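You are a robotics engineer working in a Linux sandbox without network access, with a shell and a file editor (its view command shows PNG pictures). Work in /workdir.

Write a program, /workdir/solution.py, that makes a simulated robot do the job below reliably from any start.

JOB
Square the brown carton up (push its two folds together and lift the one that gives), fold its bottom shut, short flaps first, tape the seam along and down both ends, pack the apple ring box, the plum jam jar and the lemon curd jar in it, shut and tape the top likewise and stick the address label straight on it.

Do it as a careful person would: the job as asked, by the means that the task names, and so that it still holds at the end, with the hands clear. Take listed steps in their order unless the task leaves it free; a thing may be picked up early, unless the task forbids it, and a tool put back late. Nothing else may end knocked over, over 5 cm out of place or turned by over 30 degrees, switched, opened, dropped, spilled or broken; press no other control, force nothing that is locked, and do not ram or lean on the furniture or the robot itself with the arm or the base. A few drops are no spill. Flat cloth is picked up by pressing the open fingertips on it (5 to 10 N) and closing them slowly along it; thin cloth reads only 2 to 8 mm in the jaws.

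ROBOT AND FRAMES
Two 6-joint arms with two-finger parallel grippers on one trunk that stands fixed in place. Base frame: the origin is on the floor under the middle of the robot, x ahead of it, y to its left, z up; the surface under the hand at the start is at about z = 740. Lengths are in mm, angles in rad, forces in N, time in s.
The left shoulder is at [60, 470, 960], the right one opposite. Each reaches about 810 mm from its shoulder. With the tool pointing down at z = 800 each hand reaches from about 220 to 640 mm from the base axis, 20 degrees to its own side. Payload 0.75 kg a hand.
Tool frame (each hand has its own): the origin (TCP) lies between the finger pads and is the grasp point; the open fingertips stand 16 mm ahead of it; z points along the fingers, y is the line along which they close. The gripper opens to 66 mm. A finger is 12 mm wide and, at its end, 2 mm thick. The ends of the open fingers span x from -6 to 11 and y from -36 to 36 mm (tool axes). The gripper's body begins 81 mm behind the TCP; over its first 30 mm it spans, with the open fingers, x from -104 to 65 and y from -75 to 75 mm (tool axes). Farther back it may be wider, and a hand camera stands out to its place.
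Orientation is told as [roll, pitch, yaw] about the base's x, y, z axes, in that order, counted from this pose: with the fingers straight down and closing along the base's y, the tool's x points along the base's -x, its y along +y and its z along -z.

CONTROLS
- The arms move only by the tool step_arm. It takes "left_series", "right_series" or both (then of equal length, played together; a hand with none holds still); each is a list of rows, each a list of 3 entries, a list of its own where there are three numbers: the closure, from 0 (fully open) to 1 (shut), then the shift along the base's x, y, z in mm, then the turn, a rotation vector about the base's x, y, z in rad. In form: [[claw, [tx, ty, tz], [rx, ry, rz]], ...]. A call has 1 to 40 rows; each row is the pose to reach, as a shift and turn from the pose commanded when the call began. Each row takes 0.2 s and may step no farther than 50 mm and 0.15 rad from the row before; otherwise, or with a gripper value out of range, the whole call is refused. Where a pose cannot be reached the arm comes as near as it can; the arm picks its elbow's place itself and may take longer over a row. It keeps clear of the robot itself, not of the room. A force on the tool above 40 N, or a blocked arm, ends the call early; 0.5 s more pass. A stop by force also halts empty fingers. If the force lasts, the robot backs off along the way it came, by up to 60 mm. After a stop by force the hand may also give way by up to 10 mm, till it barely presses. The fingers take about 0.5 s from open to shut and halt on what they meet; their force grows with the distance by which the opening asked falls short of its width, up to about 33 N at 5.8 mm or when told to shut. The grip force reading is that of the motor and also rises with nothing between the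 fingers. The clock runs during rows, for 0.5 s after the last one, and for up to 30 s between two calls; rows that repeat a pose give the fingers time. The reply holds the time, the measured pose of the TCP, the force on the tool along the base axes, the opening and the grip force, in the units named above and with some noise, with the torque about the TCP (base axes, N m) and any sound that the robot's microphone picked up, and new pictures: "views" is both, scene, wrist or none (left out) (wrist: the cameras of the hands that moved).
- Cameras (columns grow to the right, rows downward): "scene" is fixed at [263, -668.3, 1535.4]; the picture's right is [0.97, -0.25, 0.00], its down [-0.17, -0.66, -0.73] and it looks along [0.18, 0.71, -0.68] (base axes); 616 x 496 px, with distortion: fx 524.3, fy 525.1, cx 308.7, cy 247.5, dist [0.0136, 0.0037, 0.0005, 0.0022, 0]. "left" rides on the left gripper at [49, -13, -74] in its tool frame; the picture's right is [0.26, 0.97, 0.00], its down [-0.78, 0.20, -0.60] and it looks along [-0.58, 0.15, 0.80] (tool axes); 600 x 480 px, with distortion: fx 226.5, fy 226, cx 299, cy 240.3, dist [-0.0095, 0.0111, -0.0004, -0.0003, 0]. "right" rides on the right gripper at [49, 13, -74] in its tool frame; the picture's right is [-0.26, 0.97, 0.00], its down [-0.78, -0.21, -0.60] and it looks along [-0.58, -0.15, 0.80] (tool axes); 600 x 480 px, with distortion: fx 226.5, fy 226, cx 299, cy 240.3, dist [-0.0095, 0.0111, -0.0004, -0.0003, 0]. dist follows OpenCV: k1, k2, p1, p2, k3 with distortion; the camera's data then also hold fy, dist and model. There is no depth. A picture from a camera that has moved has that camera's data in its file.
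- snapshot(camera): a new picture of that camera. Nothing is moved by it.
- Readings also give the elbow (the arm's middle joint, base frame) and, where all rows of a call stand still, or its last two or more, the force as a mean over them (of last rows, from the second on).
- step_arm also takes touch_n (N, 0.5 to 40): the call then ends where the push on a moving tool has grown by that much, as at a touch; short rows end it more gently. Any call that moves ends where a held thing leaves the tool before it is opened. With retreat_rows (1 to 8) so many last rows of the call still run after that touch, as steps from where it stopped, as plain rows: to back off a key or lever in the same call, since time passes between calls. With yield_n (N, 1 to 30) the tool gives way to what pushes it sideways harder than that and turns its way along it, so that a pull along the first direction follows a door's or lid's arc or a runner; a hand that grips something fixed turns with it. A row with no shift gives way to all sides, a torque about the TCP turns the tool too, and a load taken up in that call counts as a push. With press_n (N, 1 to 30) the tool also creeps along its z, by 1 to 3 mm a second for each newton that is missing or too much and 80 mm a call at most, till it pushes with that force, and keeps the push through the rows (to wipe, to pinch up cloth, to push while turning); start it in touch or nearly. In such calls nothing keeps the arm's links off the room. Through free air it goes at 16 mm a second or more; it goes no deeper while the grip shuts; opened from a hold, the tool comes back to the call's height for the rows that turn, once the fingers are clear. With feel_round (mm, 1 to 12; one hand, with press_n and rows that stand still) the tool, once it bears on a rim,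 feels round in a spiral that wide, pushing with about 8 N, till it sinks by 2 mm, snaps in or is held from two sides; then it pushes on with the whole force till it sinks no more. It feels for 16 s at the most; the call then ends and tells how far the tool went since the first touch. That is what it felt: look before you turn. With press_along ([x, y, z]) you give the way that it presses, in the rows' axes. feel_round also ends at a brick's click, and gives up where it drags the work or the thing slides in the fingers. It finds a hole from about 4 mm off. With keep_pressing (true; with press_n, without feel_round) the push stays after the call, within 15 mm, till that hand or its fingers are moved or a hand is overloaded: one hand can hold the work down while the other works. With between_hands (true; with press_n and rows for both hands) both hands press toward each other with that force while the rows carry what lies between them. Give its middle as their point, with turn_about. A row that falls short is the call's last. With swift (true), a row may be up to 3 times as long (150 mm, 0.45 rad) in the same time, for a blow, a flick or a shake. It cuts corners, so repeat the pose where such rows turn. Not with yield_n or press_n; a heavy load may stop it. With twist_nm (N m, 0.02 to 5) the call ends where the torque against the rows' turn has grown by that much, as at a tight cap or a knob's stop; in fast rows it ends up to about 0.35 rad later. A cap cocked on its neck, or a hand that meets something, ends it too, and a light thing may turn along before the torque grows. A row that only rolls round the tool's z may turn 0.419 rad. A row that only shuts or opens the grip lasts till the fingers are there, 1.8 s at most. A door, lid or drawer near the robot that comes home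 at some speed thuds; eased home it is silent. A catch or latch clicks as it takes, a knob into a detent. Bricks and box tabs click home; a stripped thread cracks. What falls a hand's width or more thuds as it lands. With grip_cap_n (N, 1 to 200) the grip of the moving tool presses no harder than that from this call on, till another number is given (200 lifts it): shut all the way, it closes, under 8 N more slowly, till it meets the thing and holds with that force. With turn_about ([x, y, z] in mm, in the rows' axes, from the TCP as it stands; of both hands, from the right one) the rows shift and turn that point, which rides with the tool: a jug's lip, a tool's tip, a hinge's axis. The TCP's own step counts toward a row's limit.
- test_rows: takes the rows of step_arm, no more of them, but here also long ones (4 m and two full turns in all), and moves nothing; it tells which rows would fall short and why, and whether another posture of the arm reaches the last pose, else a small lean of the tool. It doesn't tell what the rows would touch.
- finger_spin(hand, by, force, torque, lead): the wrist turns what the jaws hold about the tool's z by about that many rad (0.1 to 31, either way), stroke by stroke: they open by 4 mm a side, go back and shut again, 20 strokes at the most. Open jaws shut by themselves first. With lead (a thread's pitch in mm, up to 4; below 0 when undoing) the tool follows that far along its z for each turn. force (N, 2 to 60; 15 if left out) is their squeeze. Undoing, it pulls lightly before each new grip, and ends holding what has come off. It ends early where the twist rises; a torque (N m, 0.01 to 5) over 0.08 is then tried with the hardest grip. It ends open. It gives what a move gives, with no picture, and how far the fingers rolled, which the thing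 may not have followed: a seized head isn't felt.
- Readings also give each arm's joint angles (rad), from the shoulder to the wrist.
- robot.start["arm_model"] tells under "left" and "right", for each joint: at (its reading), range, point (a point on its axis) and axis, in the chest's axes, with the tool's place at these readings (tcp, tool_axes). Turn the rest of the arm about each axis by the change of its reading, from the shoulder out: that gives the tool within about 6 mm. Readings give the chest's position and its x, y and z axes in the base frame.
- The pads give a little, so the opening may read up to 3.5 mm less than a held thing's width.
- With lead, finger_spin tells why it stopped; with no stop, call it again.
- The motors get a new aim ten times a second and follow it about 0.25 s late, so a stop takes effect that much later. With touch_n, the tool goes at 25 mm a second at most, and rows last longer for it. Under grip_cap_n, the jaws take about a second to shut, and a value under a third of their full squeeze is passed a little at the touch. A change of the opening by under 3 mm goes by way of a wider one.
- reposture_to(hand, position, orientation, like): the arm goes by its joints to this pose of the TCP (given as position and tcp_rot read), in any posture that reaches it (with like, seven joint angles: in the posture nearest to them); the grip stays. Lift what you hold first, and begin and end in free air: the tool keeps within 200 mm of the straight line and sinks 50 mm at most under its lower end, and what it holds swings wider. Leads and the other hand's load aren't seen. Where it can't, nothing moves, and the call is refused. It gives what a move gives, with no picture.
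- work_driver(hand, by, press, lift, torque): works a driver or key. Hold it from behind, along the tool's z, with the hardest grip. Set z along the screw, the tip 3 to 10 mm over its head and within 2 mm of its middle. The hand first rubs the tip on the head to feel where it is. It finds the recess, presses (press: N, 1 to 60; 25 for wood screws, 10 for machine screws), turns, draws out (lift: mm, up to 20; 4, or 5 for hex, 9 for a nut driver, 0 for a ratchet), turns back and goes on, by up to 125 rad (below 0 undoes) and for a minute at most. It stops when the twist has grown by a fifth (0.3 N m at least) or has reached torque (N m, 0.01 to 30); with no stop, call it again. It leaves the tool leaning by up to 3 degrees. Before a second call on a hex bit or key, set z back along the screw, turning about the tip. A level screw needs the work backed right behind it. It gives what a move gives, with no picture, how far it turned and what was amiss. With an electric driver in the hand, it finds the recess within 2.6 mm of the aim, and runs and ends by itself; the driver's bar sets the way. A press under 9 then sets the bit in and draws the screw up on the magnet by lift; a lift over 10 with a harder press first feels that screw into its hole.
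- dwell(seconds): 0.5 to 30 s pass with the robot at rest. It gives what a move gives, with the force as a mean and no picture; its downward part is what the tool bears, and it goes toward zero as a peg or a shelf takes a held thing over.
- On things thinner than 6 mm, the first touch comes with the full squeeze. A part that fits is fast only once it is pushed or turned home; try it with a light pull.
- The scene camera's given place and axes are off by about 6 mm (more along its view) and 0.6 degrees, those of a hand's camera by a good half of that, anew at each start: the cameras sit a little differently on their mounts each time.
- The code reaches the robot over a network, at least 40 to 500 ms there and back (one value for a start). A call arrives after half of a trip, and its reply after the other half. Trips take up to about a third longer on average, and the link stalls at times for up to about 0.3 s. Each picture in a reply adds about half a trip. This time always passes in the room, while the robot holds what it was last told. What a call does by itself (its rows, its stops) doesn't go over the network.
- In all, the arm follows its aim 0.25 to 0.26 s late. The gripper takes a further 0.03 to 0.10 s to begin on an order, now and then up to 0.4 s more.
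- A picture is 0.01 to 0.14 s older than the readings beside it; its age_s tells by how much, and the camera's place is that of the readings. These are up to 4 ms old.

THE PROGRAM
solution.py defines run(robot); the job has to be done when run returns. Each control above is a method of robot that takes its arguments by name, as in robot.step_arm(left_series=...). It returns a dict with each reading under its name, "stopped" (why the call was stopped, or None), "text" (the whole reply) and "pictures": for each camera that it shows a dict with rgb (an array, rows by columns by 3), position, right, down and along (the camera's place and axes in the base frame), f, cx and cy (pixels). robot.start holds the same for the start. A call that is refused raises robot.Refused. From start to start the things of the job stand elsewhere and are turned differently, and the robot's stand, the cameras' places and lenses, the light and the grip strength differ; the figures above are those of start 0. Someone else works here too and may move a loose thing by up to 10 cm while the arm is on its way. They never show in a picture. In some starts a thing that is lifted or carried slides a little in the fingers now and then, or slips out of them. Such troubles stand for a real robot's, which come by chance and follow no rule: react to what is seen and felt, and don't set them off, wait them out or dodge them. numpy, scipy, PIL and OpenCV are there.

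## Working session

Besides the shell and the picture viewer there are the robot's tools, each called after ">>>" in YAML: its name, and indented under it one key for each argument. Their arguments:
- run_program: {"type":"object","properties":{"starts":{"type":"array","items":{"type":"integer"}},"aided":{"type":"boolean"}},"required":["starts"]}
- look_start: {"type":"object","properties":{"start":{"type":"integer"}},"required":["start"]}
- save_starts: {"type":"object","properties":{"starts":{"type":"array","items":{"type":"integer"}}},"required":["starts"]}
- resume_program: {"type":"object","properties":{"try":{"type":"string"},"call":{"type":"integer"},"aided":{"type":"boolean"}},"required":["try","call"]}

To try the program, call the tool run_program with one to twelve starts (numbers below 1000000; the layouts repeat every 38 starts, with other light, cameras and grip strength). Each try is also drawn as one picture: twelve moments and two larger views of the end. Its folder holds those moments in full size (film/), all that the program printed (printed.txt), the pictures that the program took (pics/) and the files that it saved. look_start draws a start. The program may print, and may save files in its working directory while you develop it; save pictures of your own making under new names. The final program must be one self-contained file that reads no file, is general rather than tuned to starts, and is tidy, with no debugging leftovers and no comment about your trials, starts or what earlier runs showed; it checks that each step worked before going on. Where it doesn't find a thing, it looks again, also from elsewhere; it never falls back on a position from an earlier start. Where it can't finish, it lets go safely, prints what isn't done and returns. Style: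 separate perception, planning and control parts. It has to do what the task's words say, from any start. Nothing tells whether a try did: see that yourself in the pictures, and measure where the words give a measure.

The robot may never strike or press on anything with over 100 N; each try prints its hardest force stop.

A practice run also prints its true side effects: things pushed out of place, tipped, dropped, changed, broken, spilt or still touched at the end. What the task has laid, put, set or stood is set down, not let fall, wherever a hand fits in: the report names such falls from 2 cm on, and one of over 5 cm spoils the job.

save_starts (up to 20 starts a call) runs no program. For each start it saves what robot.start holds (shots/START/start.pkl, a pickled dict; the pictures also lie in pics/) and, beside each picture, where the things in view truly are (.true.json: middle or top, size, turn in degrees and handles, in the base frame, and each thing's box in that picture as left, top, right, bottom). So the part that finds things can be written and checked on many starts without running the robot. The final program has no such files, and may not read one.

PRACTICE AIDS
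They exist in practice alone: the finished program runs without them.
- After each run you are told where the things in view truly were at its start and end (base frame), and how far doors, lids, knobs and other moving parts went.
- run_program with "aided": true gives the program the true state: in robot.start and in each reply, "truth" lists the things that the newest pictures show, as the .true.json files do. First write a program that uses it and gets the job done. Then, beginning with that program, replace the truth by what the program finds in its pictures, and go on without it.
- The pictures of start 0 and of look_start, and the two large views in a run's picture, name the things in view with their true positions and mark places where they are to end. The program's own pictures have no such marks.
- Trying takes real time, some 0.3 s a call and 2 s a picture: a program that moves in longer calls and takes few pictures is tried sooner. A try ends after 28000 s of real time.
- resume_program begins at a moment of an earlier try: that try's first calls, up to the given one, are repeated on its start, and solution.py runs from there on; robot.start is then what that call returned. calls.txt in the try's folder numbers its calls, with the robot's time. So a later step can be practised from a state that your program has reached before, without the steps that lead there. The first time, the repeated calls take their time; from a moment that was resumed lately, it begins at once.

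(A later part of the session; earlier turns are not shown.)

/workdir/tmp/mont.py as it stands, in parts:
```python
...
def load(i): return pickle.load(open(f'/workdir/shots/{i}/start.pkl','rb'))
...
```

View /workdir/tmp/m0.png

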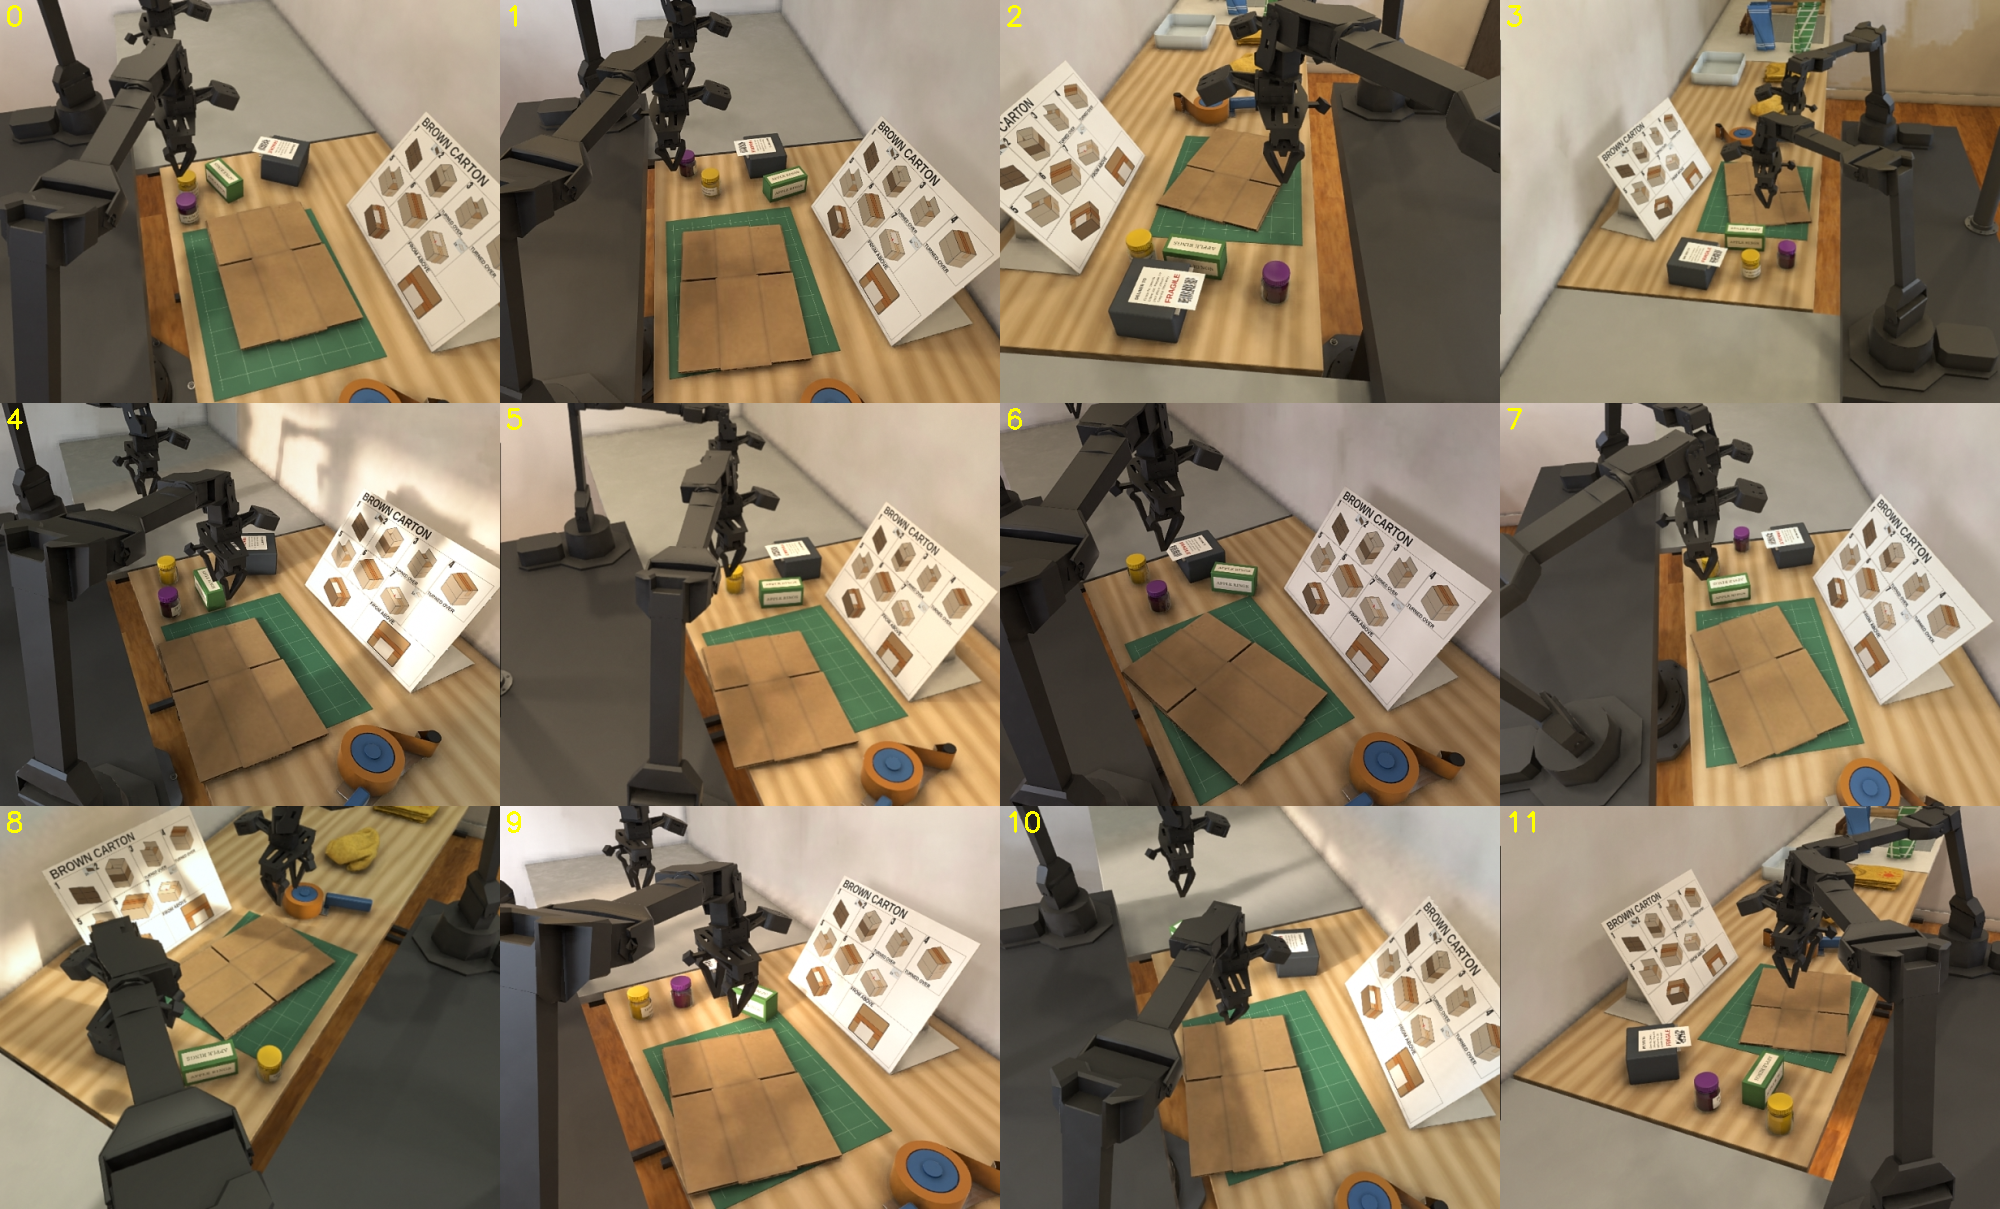

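View /workdir/tmp/s0.png

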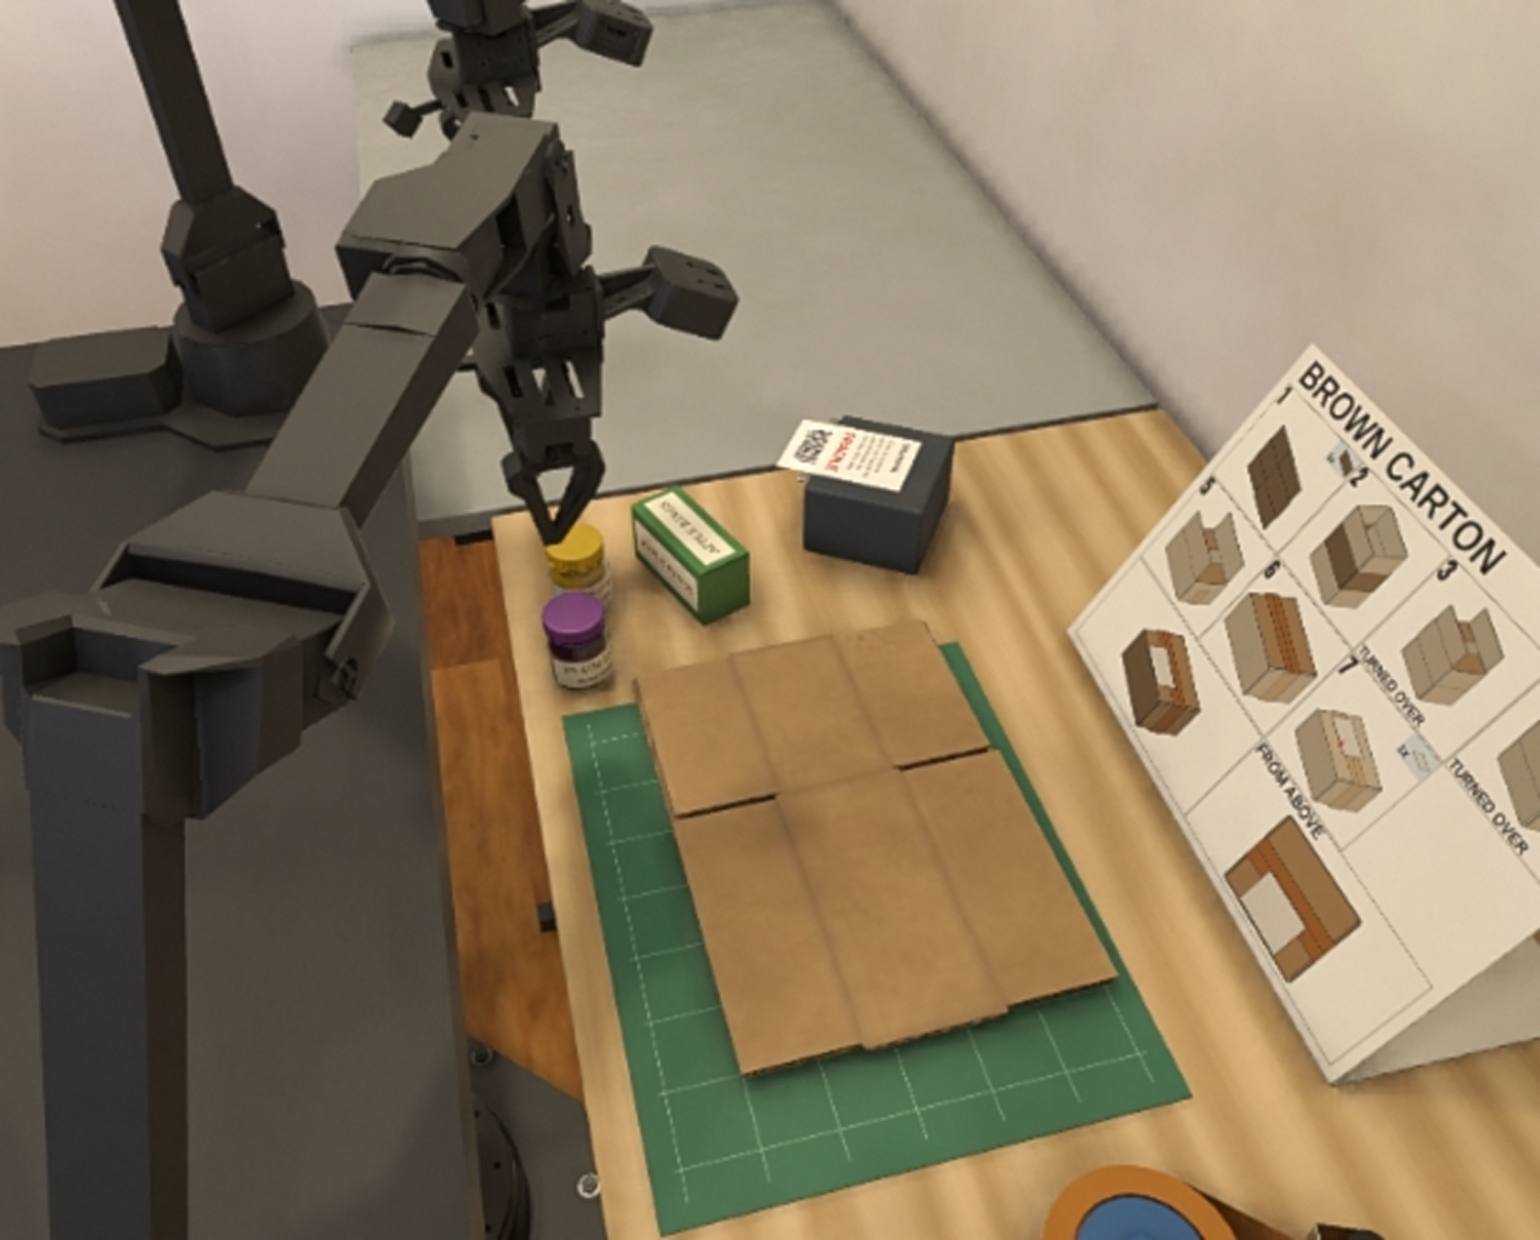

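View /workdir/tmp/r0.png

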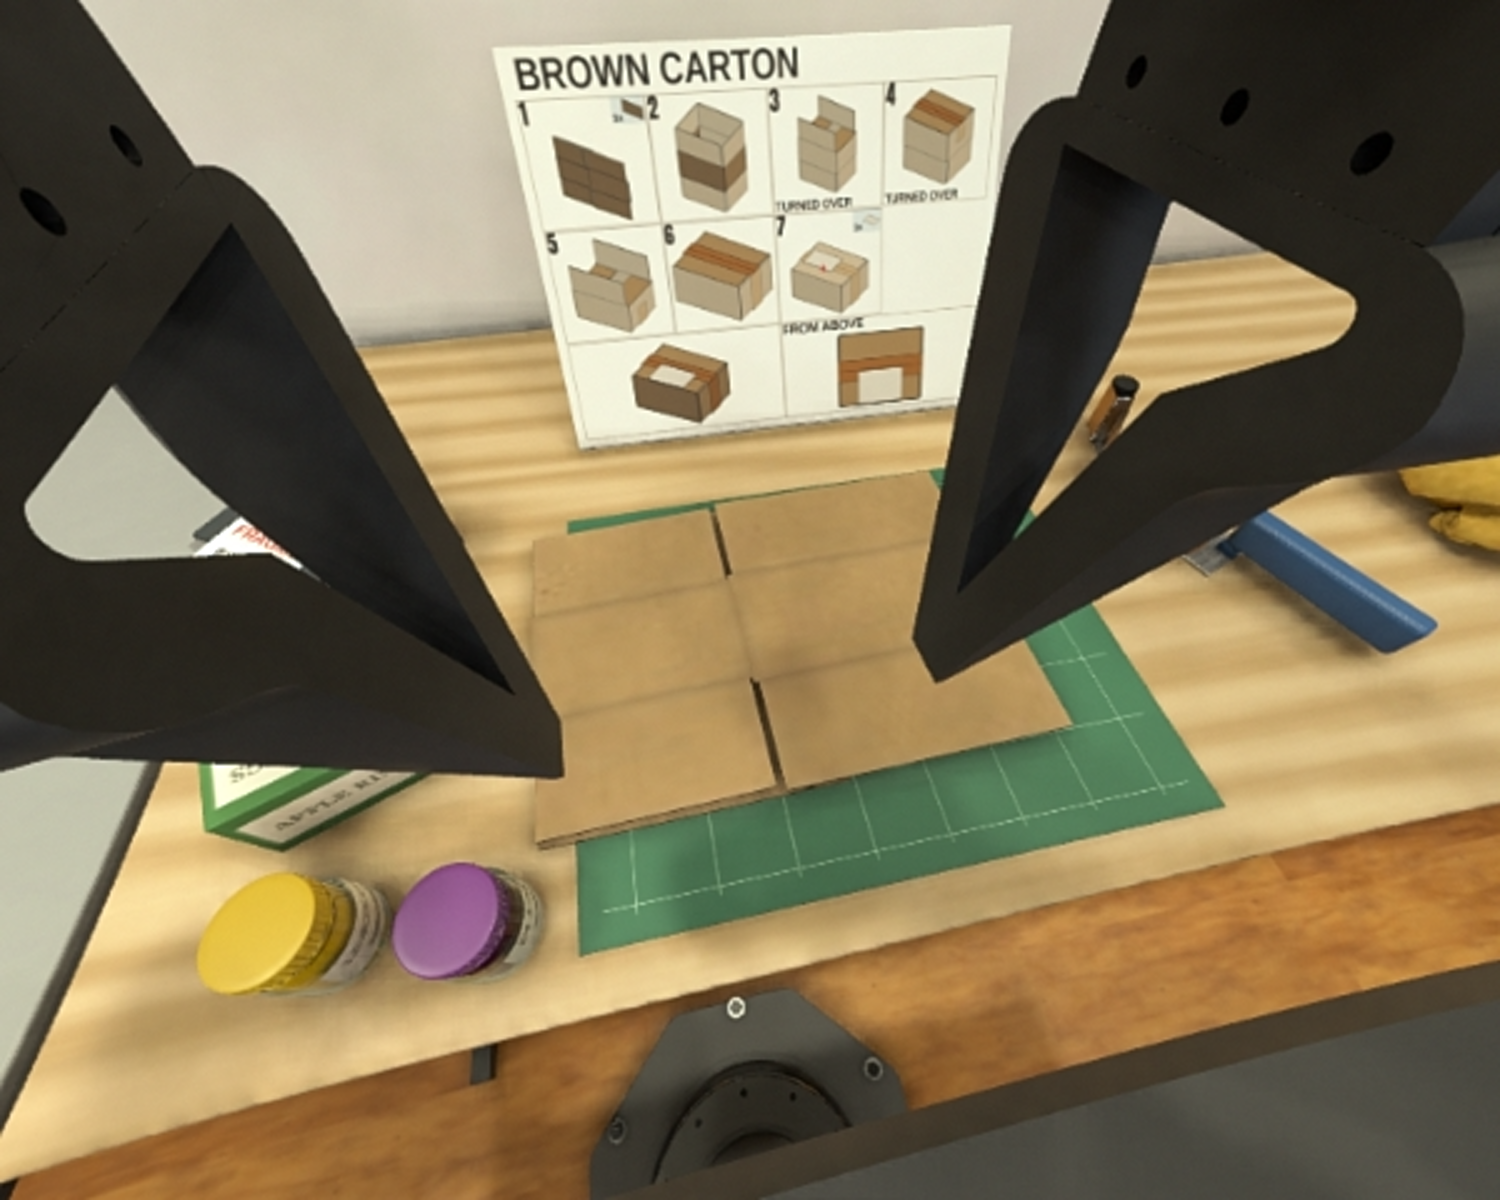

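```bash
cd /workdir; cat > tmp/tr.py <<'E'
import json,pickle,numpy as np
names=set()
for i in range(38):
    T={}
    for c in ('scene','left','right'):
        for t in json.load(open(f'shots/{i}/pics/000_{c}.true.json'))['things']:
            T[t['name']]=t; names.add(t['name'])
    s=pickle.load(open(f'shots/{i}/start.pkl','rb'))
    def f(n):
        t=T.get(n)
        if not t: return '-'
        return '%s %d'%([int(x) for x in t['centre']],t['yaw'])
    print(i,'C',f('brown carton'),'|A',f('apple ring box'),'|P',f('plum jam jar'),'|L',f('lemon curd jar'),'|lab',f('address label'),'|cam',s['pictures']['scene']['position'].astype(int),int(s['pictures']['scene']['f']))
print(names)
for i in range(38):
    T={}
    for c in ('scene','left','right'):
        for t in json.load(open(f'shots/{i}/pics/000_{c}.true.json'))['things']:
            T[t['name']]=t
    print(i,[T[n]['size'] for n in ('brown carton','apple ring box','plum jam jar','address label') if n in T],[ (k,v.get('centre'),v.get('yaw'),v.get('size')) for k,v in T.items() if 'tape' in k])
E
python3 tmp/tr.py
```

```text
0 C [465, -14, 744] -89 |A [408, 199, 771] 111 |P [296, 109, 775] 28 |L [309, 197, 775] 20 |lab [569, 248, 815] -124 |cam [ 263 -668 1535] 524
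1 C [386, -99, 744] -94 |A [561, 125, 771] 14 |P [293, 258, 775] 118 |L [355, 160, 775] -49 |lab [497, 257, 815] -89 |cam [ 322 -695 1494] 489
2 C [467, -153, 744] -106 |A [487, 88, 771] -7 |P [327, 144, 775] 47 |L [599, 82, 775] -172 |lab [511, 201, 815] -94 |cam [ 326  628 1383] 506
3 C [410, -145, 744] -77 |A [453, 57, 771] 2 |P [325, 125, 775] 28 |L [421, 177, 775] -145 |lab [546, 197, 815] -96 |cam [ 255 1271 1775] 662
4 C [372, -158, 744] -92 |A [427, 75, 771] -90 |P [311, 55, 775] 74 |L [345, 197, 775] 156 |lab [587, 181, 815] -113 |cam [ 169 -757 1449] 495
5 C - |A [516, 167, 771] -13 |P [309, 331, 775] 65 |L [416, 266, 775] 127 |lab [591, 298, 815] -96 |cam [  24 -916 1633] 662
6 C - |A [543, 11, 772] -41 |P [342, 42, 775] 159 |L [334, 175, 775] 177 |lab [472, 146, 815] -92 |cam [ 157 -753 1478] 512
7 C [403, -236, 744] -76 |A [372, -45, 771] -176 |P [436, 156, 775] -167 |L [328, 61, 775] 164 |lab [554, 100, 815] -87 |cam [ 338 -757 1545] 460
8 C [507, -126, 744] -107 |A [399, 90, 771] 47 |P [368, 217, 775] -157 |L [288, 28, 776] -69 |lab [559, 118, 815] -82 |cam [  55  456 1551] 538
9 C [418, -84, 744] -101 |A [557, 87, 772] 116 |P [413, 193, 775] -169 |L [307, 194, 775] 69 |lab [536, 234, 815] -96 |cam [ 141 -721 1383] 547
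10 C [379, -35, 744] -100 |A [358, 375, 771] -63 |P [333, 234, 775] -9 |L [422, 258, 775] 123 |lab [595, 229, 815] -103 |cam [ 230 -563 1567] 510
11 C [404, -132, 744] -78 |A [394, 123, 771] 89 |P [486, 209, 775] -48 |L [324, 212, 775] 2 |lab [632, 125, 815] -57 |cam [  71  946 1530] 662
12 C [404, -164, 744] -90 |A [468, 92, 771] -93 |P [384, 46, 775] 112 |L [364, 158, 775] 61 |lab [615, 121, 815] -88 |cam [   13 -1011  1607] 662
13 C [463, -142, 744] -119 |A [409, 88, 771] -177 |P [569, 77, 775] 99 |L [375, 177, 775] 158 |lab [523, 194, 815] -92 |cam [  25 -717 1377] 591
14 C [310, -99, 744] -86 |A [557, 119, 771] -4 |P [385, 110, 775] -140 |L [293, 236, 775] 171 |lab [431, 233, 815] -74 |cam [-294 -549 1831] 662
15 C - |A [410, 172, 771] 173 |P [418, 60, 775] -163 |L [329, 23, 775] 147 |lab [556, 98, 815] -96 |cam [ 216 -767 1540] 517
16 C [467, -172, 744] -85 |A [552, 19, 771] 3 |P [407, 46, 775] 97 |L [384, 128, 775] 80 |lab [603, 137, 815] -100 |cam [ 172 -790 1396] 634
17 C [483, -169, 744] -79 |A [443, 53, 771] 8 |P [303, -45, 777] -4 |L [423, 138, 775] -163 |lab [603, 173, 815] -63 |cam [ 148 -814 1423] 571
18 C [449, -143, 744] -84 |A [597, 48, 772] -21 |P [439, 55, 775] -76 |L [442, 186, 775] -115 |lab [567, 184, 815] -84 |cam [ 330  577 1434] 621
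19 C [428, -159, 744] -95 |A [353, 61, 771] 5 |P [307, 254, 775] 14 |L [432, 147, 775] -69 |lab [583, 158, 815] -53 |cam [ 262 -773 1454] 508
20 C [453, -125, 744] -107 |A [419, 73, 771] -3 |P [427, 154, 775] -1 |L [329, 145, 775] -91 |lab [556, 169, 815] -83 |cam [ 225 -724 1512] 553
21 C [417, -70, 744] -91 |A [512, 133, 771] 178 |P [339, 157, 775] 158 |L [360, 254, 775] 26 |lab [473, 246, 815] -83 |cam [ 161  681 1333] 656
22 C [455, -49, 744] -80 |A [452, 211, 771] 8 |P [360, 126, 775] -72 |L [303, 273, 775] -140 |lab [618, 238, 815] -98 |cam [  -77 -1053  2118] 662
23 C - |A [599, -63, 772] 172 |P [540, 155, 775] -87 |L [399, 158, 775] -88 |lab [632, 88, 815] -90 |cam [ 356 -726 1620] 457
24 C [364, -50, 744] -89 |A [395, 256, 771] -85 |P [504, 176, 775] -47 |L [286, 241, 775] -112 |lab [513, 293, 815] -83 |cam [-473 -694 2108] 662
25 C [463, -105, 744] -76 |A [615, 114, 771] 1 |P [410, 206, 775] -168 |L [447, 130, 775] -93 |lab [567, 232, 815] -86 |cam [ 262 -499 1602] 468
26 C [354, -156, 744] -102 |A [374, 108, 771] 80 |P [338, 232, 775] 150 |L [284, 69, 775] 68 |lab [536, 131, 815] -120 |cam [  37 -763 1385] 520
27 C [379, -32, 744] -92 |A [394, 198, 771] 144 |P [451, 325, 775] 122 |L [309, 315, 775] 37 |lab [604, 286, 815] -86 |cam [ 191  803 1353] 554
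28 C [453, -186, 744] -66 |A [318, 18, 773] 104 |P [543, 17, 777] -117 |L [352, 218, 775] -58 |lab [481, 143, 815] -65 |cam [  210 -1011  1762] 662
29 C [422, -117, 744] -90 |A [322, 160, 771] 161 |P [492, 54, 775] 152 |L [596, 71, 775] 121 |lab [532, 188, 815] -90 |cam [ 198 -698 1508] 515
30 C - |A [494, 55, 771] 11 |P [311, 75, 775] 139 |L [418, 152, 775] 107 |lab [607, 61, 815] -104 |cam [ 135 -661 1614] 524
31 C [455, -149, 744] -83 |A [627, 71, 771] -180 |P [300, 65, 775] 47 |L [358, 167, 775] 134 |lab [577, 180, 815] -90 |cam [ 305 -784 1478] 514
32 C - |A [581, 86, 771] 175 |P [444, 78, 775] -3 |L [356, 179, 775] -140 |lab [524, 207, 815] -97 |cam [   21 -1312  1915] 662
33 C [422, -150, 744] -76 |A [453, 34, 771] 0 |P [327, 36, 775] -89 |L [422, 126, 775] 135 |lab [586, 140, 815] -78 |cam [ 369 -873 1500] 550
34 C [427, -73, 744] -76 |A [631, 118, 771] -1 |P [429, 223, 775] 39 |L [324, 212, 775] -67 |lab [564, 233, 815] -94 |cam [ 460  520 1640] 511
35 C [472, -98, 744] -83 |A [656, 109, 772] -88 |P [412, 213, 775] 96 |L [453, 112, 775] -170 |lab [531, 257, 815] -92 |cam [ 127 -914 1677] 662
36 C [404, -86, 744] -82 |A [491, 197, 771] -78 |P [371, 259, 775] -71 |L [632, 130, 775] -108 |lab [625, 253, 815] -92 |cam [ 278 -590 1565] 463
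37 C [398, -149, 744] -84 |A [385, 250, 771] -103 |P [430, 141, 775] -93 |L [616, 58, 775] 141 |lab [564, 189, 815] -93 |cam [ 278 -811 1383] 506
{'brown carton back bottom flap', 'brown carton inside', 'brown carton left bottom flap', 'address label', 'brown carton back wall', 'brown carton', 'brown carton right top flap', 'brown carton front bottom flap', 'lemon curd jar', 'leaflet', 'brown carton right bottom flap', 'brown carton right wall', 'brown carton back top flap', 'brown carton front top flap', 'apple ring box', 'blue tape gun', 'brown carton left top flap', 'label feeder', 'brown carton left wall', 'plum jam jar'}
0 [[210.0, 96.0, 4.0], [115.0, 50.0, 62.0], [54.0, 54.0, 70.0], [76.0, 114.0, 0.0]] []
1 [[210.0, 96.0, 4.0], [115.0, 50.0, 62.0], [54.0, 54.0, 70.0], [76.0, 114.0, 0.0]] []
2 [[210.0, 96.0, 4.0], [115.0, 50.0, 62.0], [54.0, 54.0, 70.0], [76.0, 114.0, 0.0]] []
3 [[210.0, 96.0, 4.0], [115.0, 50.0, 62.0], [54.0, 54.0, 70.0], [76.0, 114.0, 0.0]] []
4 [[210.0, 96.0, 4.0], [115.0, 50.0, 62.0], [54.0, 54.0, 70.0], [76.0, 114.0, 0.0]] []
5 [[115.0, 50.0, 62.0], [54.0, 54.0, 70.0], [76.0, 114.0, 0.0]] []
6 [[115.0, 50.0, 62.0], [54.0, 54.0, 70.0], [76.0, 114.0, 0.0]] []
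7 [[210.0, 96.0, 4.0], [115.0, 50.0, 62.0], [54.0, 54.0, 70.0], [76.0, 114.0, 0.0]] []
8 [[210.0, 96.0, 4.0], [115.0, 50.0, 62.0], [54.0, 54.0, 70.0], [76.0, 114.0, 0.0]] [('blue tape gun', [453.0, -519.0, 769.0], 17.0, [307.0, 125.0, 58.0])]
9 [[210.0, 96.0, 4.0], [115.0, 50.0, 62.0], [54.0, 54.0, 70.0], [76.0, 114.0, 0.0]] []
10 [[210.0, 96.0, 4.0], [115.0, 50.0, 62.0], [54.0, 54.0, 70.0], [76.0, 114.0, 0.0]] []
11 [[210.0, 96.0, 4.0], [115.0, 50.0, 62.0], [54.0, 54.0, 70.0], [76.0, 114.0, 0.0]] []
12 [[210.0, 96.0, 4.0], [115.0, 50.0, 62.0], [54.0, 54.0, 70.0], [76.0, 114.0, 0.0]] []
13 [[210.0, 96.0, 4.0], [115.0, 50.0, 62.0], [54.0, 54.0, 70.0], [76.0, 114.0, 0.0]] []
14 [[210.0, 96.0, 4.0], [115.0, 50.0, 62.0], [54.0, 54.0, 70.0], [76.0, 114.0, 0.0]] []
15 [[115.0, 50.0, 62.0], [54.0, 54.0, 70.0], [76.0, 114.0, 0.0]] []
16 [[210.0, 96.0, 4.0], [115.0, 50.0, 62.0], [54.0, 54.0, 70.0], [76.0, 114.0, 0.0]] []
17 [[210.0, 96.0, 4.0], [115.0, 50.0, 62.0], [54.0, 54.0, 70.0], [76.0, 114.0, 0.0]] []
18 [[210.0, 96.0, 4.0], [115.0, 50.0, 62.0], [54.0, 54.0, 70.0], [76.0, 114.0, 0.0]] []
19 [[210.0, 96.0, 4.0], [115.0, 50.0, 62.0], [54.0, 54.0, 70.0], [76.0, 114.0, 0.0]] []
20 [[210.0, 96.0, 4.0], [115.0, 50.0, 62.0], [54.0, 54.0, 70.0], [76.0, 114.0, 0.0]] []
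21 [[210.0, 96.0, 4.0], [115.0, 50.0, 62.0], [54.0, 54.0, 70.0], [76.0, 114.0, 0.0]] []
22 [[210.0, 96.0, 4.0], [115.0, 50.0, 62.0], [54.0, 54.0, 70.0], [76.0, 114.0, 0.0]] []
23 [[115.0, 50.0, 62.0], [54.0, 54.0, 70.0], [76.0, 114.0, 0.0]] []
24 [[210.0, 96.0, 4.0], [115.0, 50.0, 62.0], [54.0, 54.0, 70.0], [76.0, 114.0, 0.0]] []
25 [[210.0, 96.0, 4.0], [115.0, 50.0, 62.0], [54.0, 54.0, 70.0], [76.0, 114.0, 0.0]] []
26 [[210.0, 96.0, 4.0], [115.0, 50.0, 62.0], [54.0, 54.0, 70.0], [76.0, 114.0, 0.0]] []
27 [[210.0, 96.0, 4.0], [115.0, 50.0, 62.0], [54.0, 54.0, 70.0], [76.0, 114.0, 0.0]] []
28 [[210.0, 96.0, 4.0], [115.0, 50.0, 62.0], [54.0, 54.0, 70.0], [76.0, 114.0, 0.0]] []
29 [[210.0, 96.0, 4.0], [115.0, 50.0, 62.0], [54.0, 54.0, 70.0], [76.0, 114.0, 0.0]] []
30 [[115.0, 50.0, 62.0], [54.0, 54.0, 70.0], [76.0, 114.0, 0.0]] []
31 [[210.0, 96.0, 4.0], [115.0, 50.0, 62.0], [54.0, 54.0, 70.0], [76.0, 114.0, 0.0]] []
32 [[115.0, 50.0, 62.0], [54.0, 54.0, 70.0], [76.0, 114.0, 0.0]] []
33 [[210.0, 96.0, 4.0], [115.0, 50.0, 62.0], [54.0, 54.0, 70.0], [76.0, 114.0, 0.0]] []
34 [[210.0, 96.0, 4.0], [115.0, 50.0, 62.0], [54.0, 54.0, 70.0], [76.0, 114.0, 0.0]] []
35 [[210.0, 96.0, 4.0], [115.0, 50.0, 62.0], [54.0, 54.0, 70.0], [76.0, 114.0, 0.0]] []
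36 [[210.0, 96.0, 4.0], [115.0, 50.0, 62.0], [54.0, 54.0, 70.0], [76.0, 114.0, 0.0]] []
37 [[210.0, 96.0, 4.0], [115.0, 50.0, 62.0], [54.0, 54.0, 70.0], [76.0, 114.0, 0.0]] []
```

>>> look_start:
  start: 6

```text
time: 0.0
left_position: [352.5, 683.9, 1038.8]
left_tcp_rot: [-0.014, 0.026, 0.004]
left_wrist_force: [-0.5, -0.4, 0.2]
left_moment: [-0.03, -0.01, 0.0]
left_finger_gap: 66.2
left_grasp_force: 0.0
left_joint angles: [-0.628, 0.031, 0.0, 1.604, -0.003, 1.536, -0.625]
left_elbow: [114.1, 509.5, 1258.4]
right_position: [316.1, -157.6, 1088.9]
right_tcp_rot: [-0.009, 0.01, 0.005]
right_wrist_force: [0.1, 0.7, -0.6]
right_moment: [0.0, 0.0, 0.04]
right_finger_gap: 66.0
right_grasp_force: 0.0
right_joint angles: [0.883, 0.171, 0.0, 1.255, 0.002, 1.73, 0.878]
right_elbow: [131.2, -386.4, 1245.4]
chest position: [0.0, 0.0, 959.9]
chest axes: [[1.0, 0.0004, 0.0], [-0.0004, 1.0, 0.0], [0.0, 0.0, 1.0]]
pictures: runs/003_start6/pics/000_scene.png, runs/003_start6/pics/000_right.png, runs/003_start6/pics/000_left.png
```

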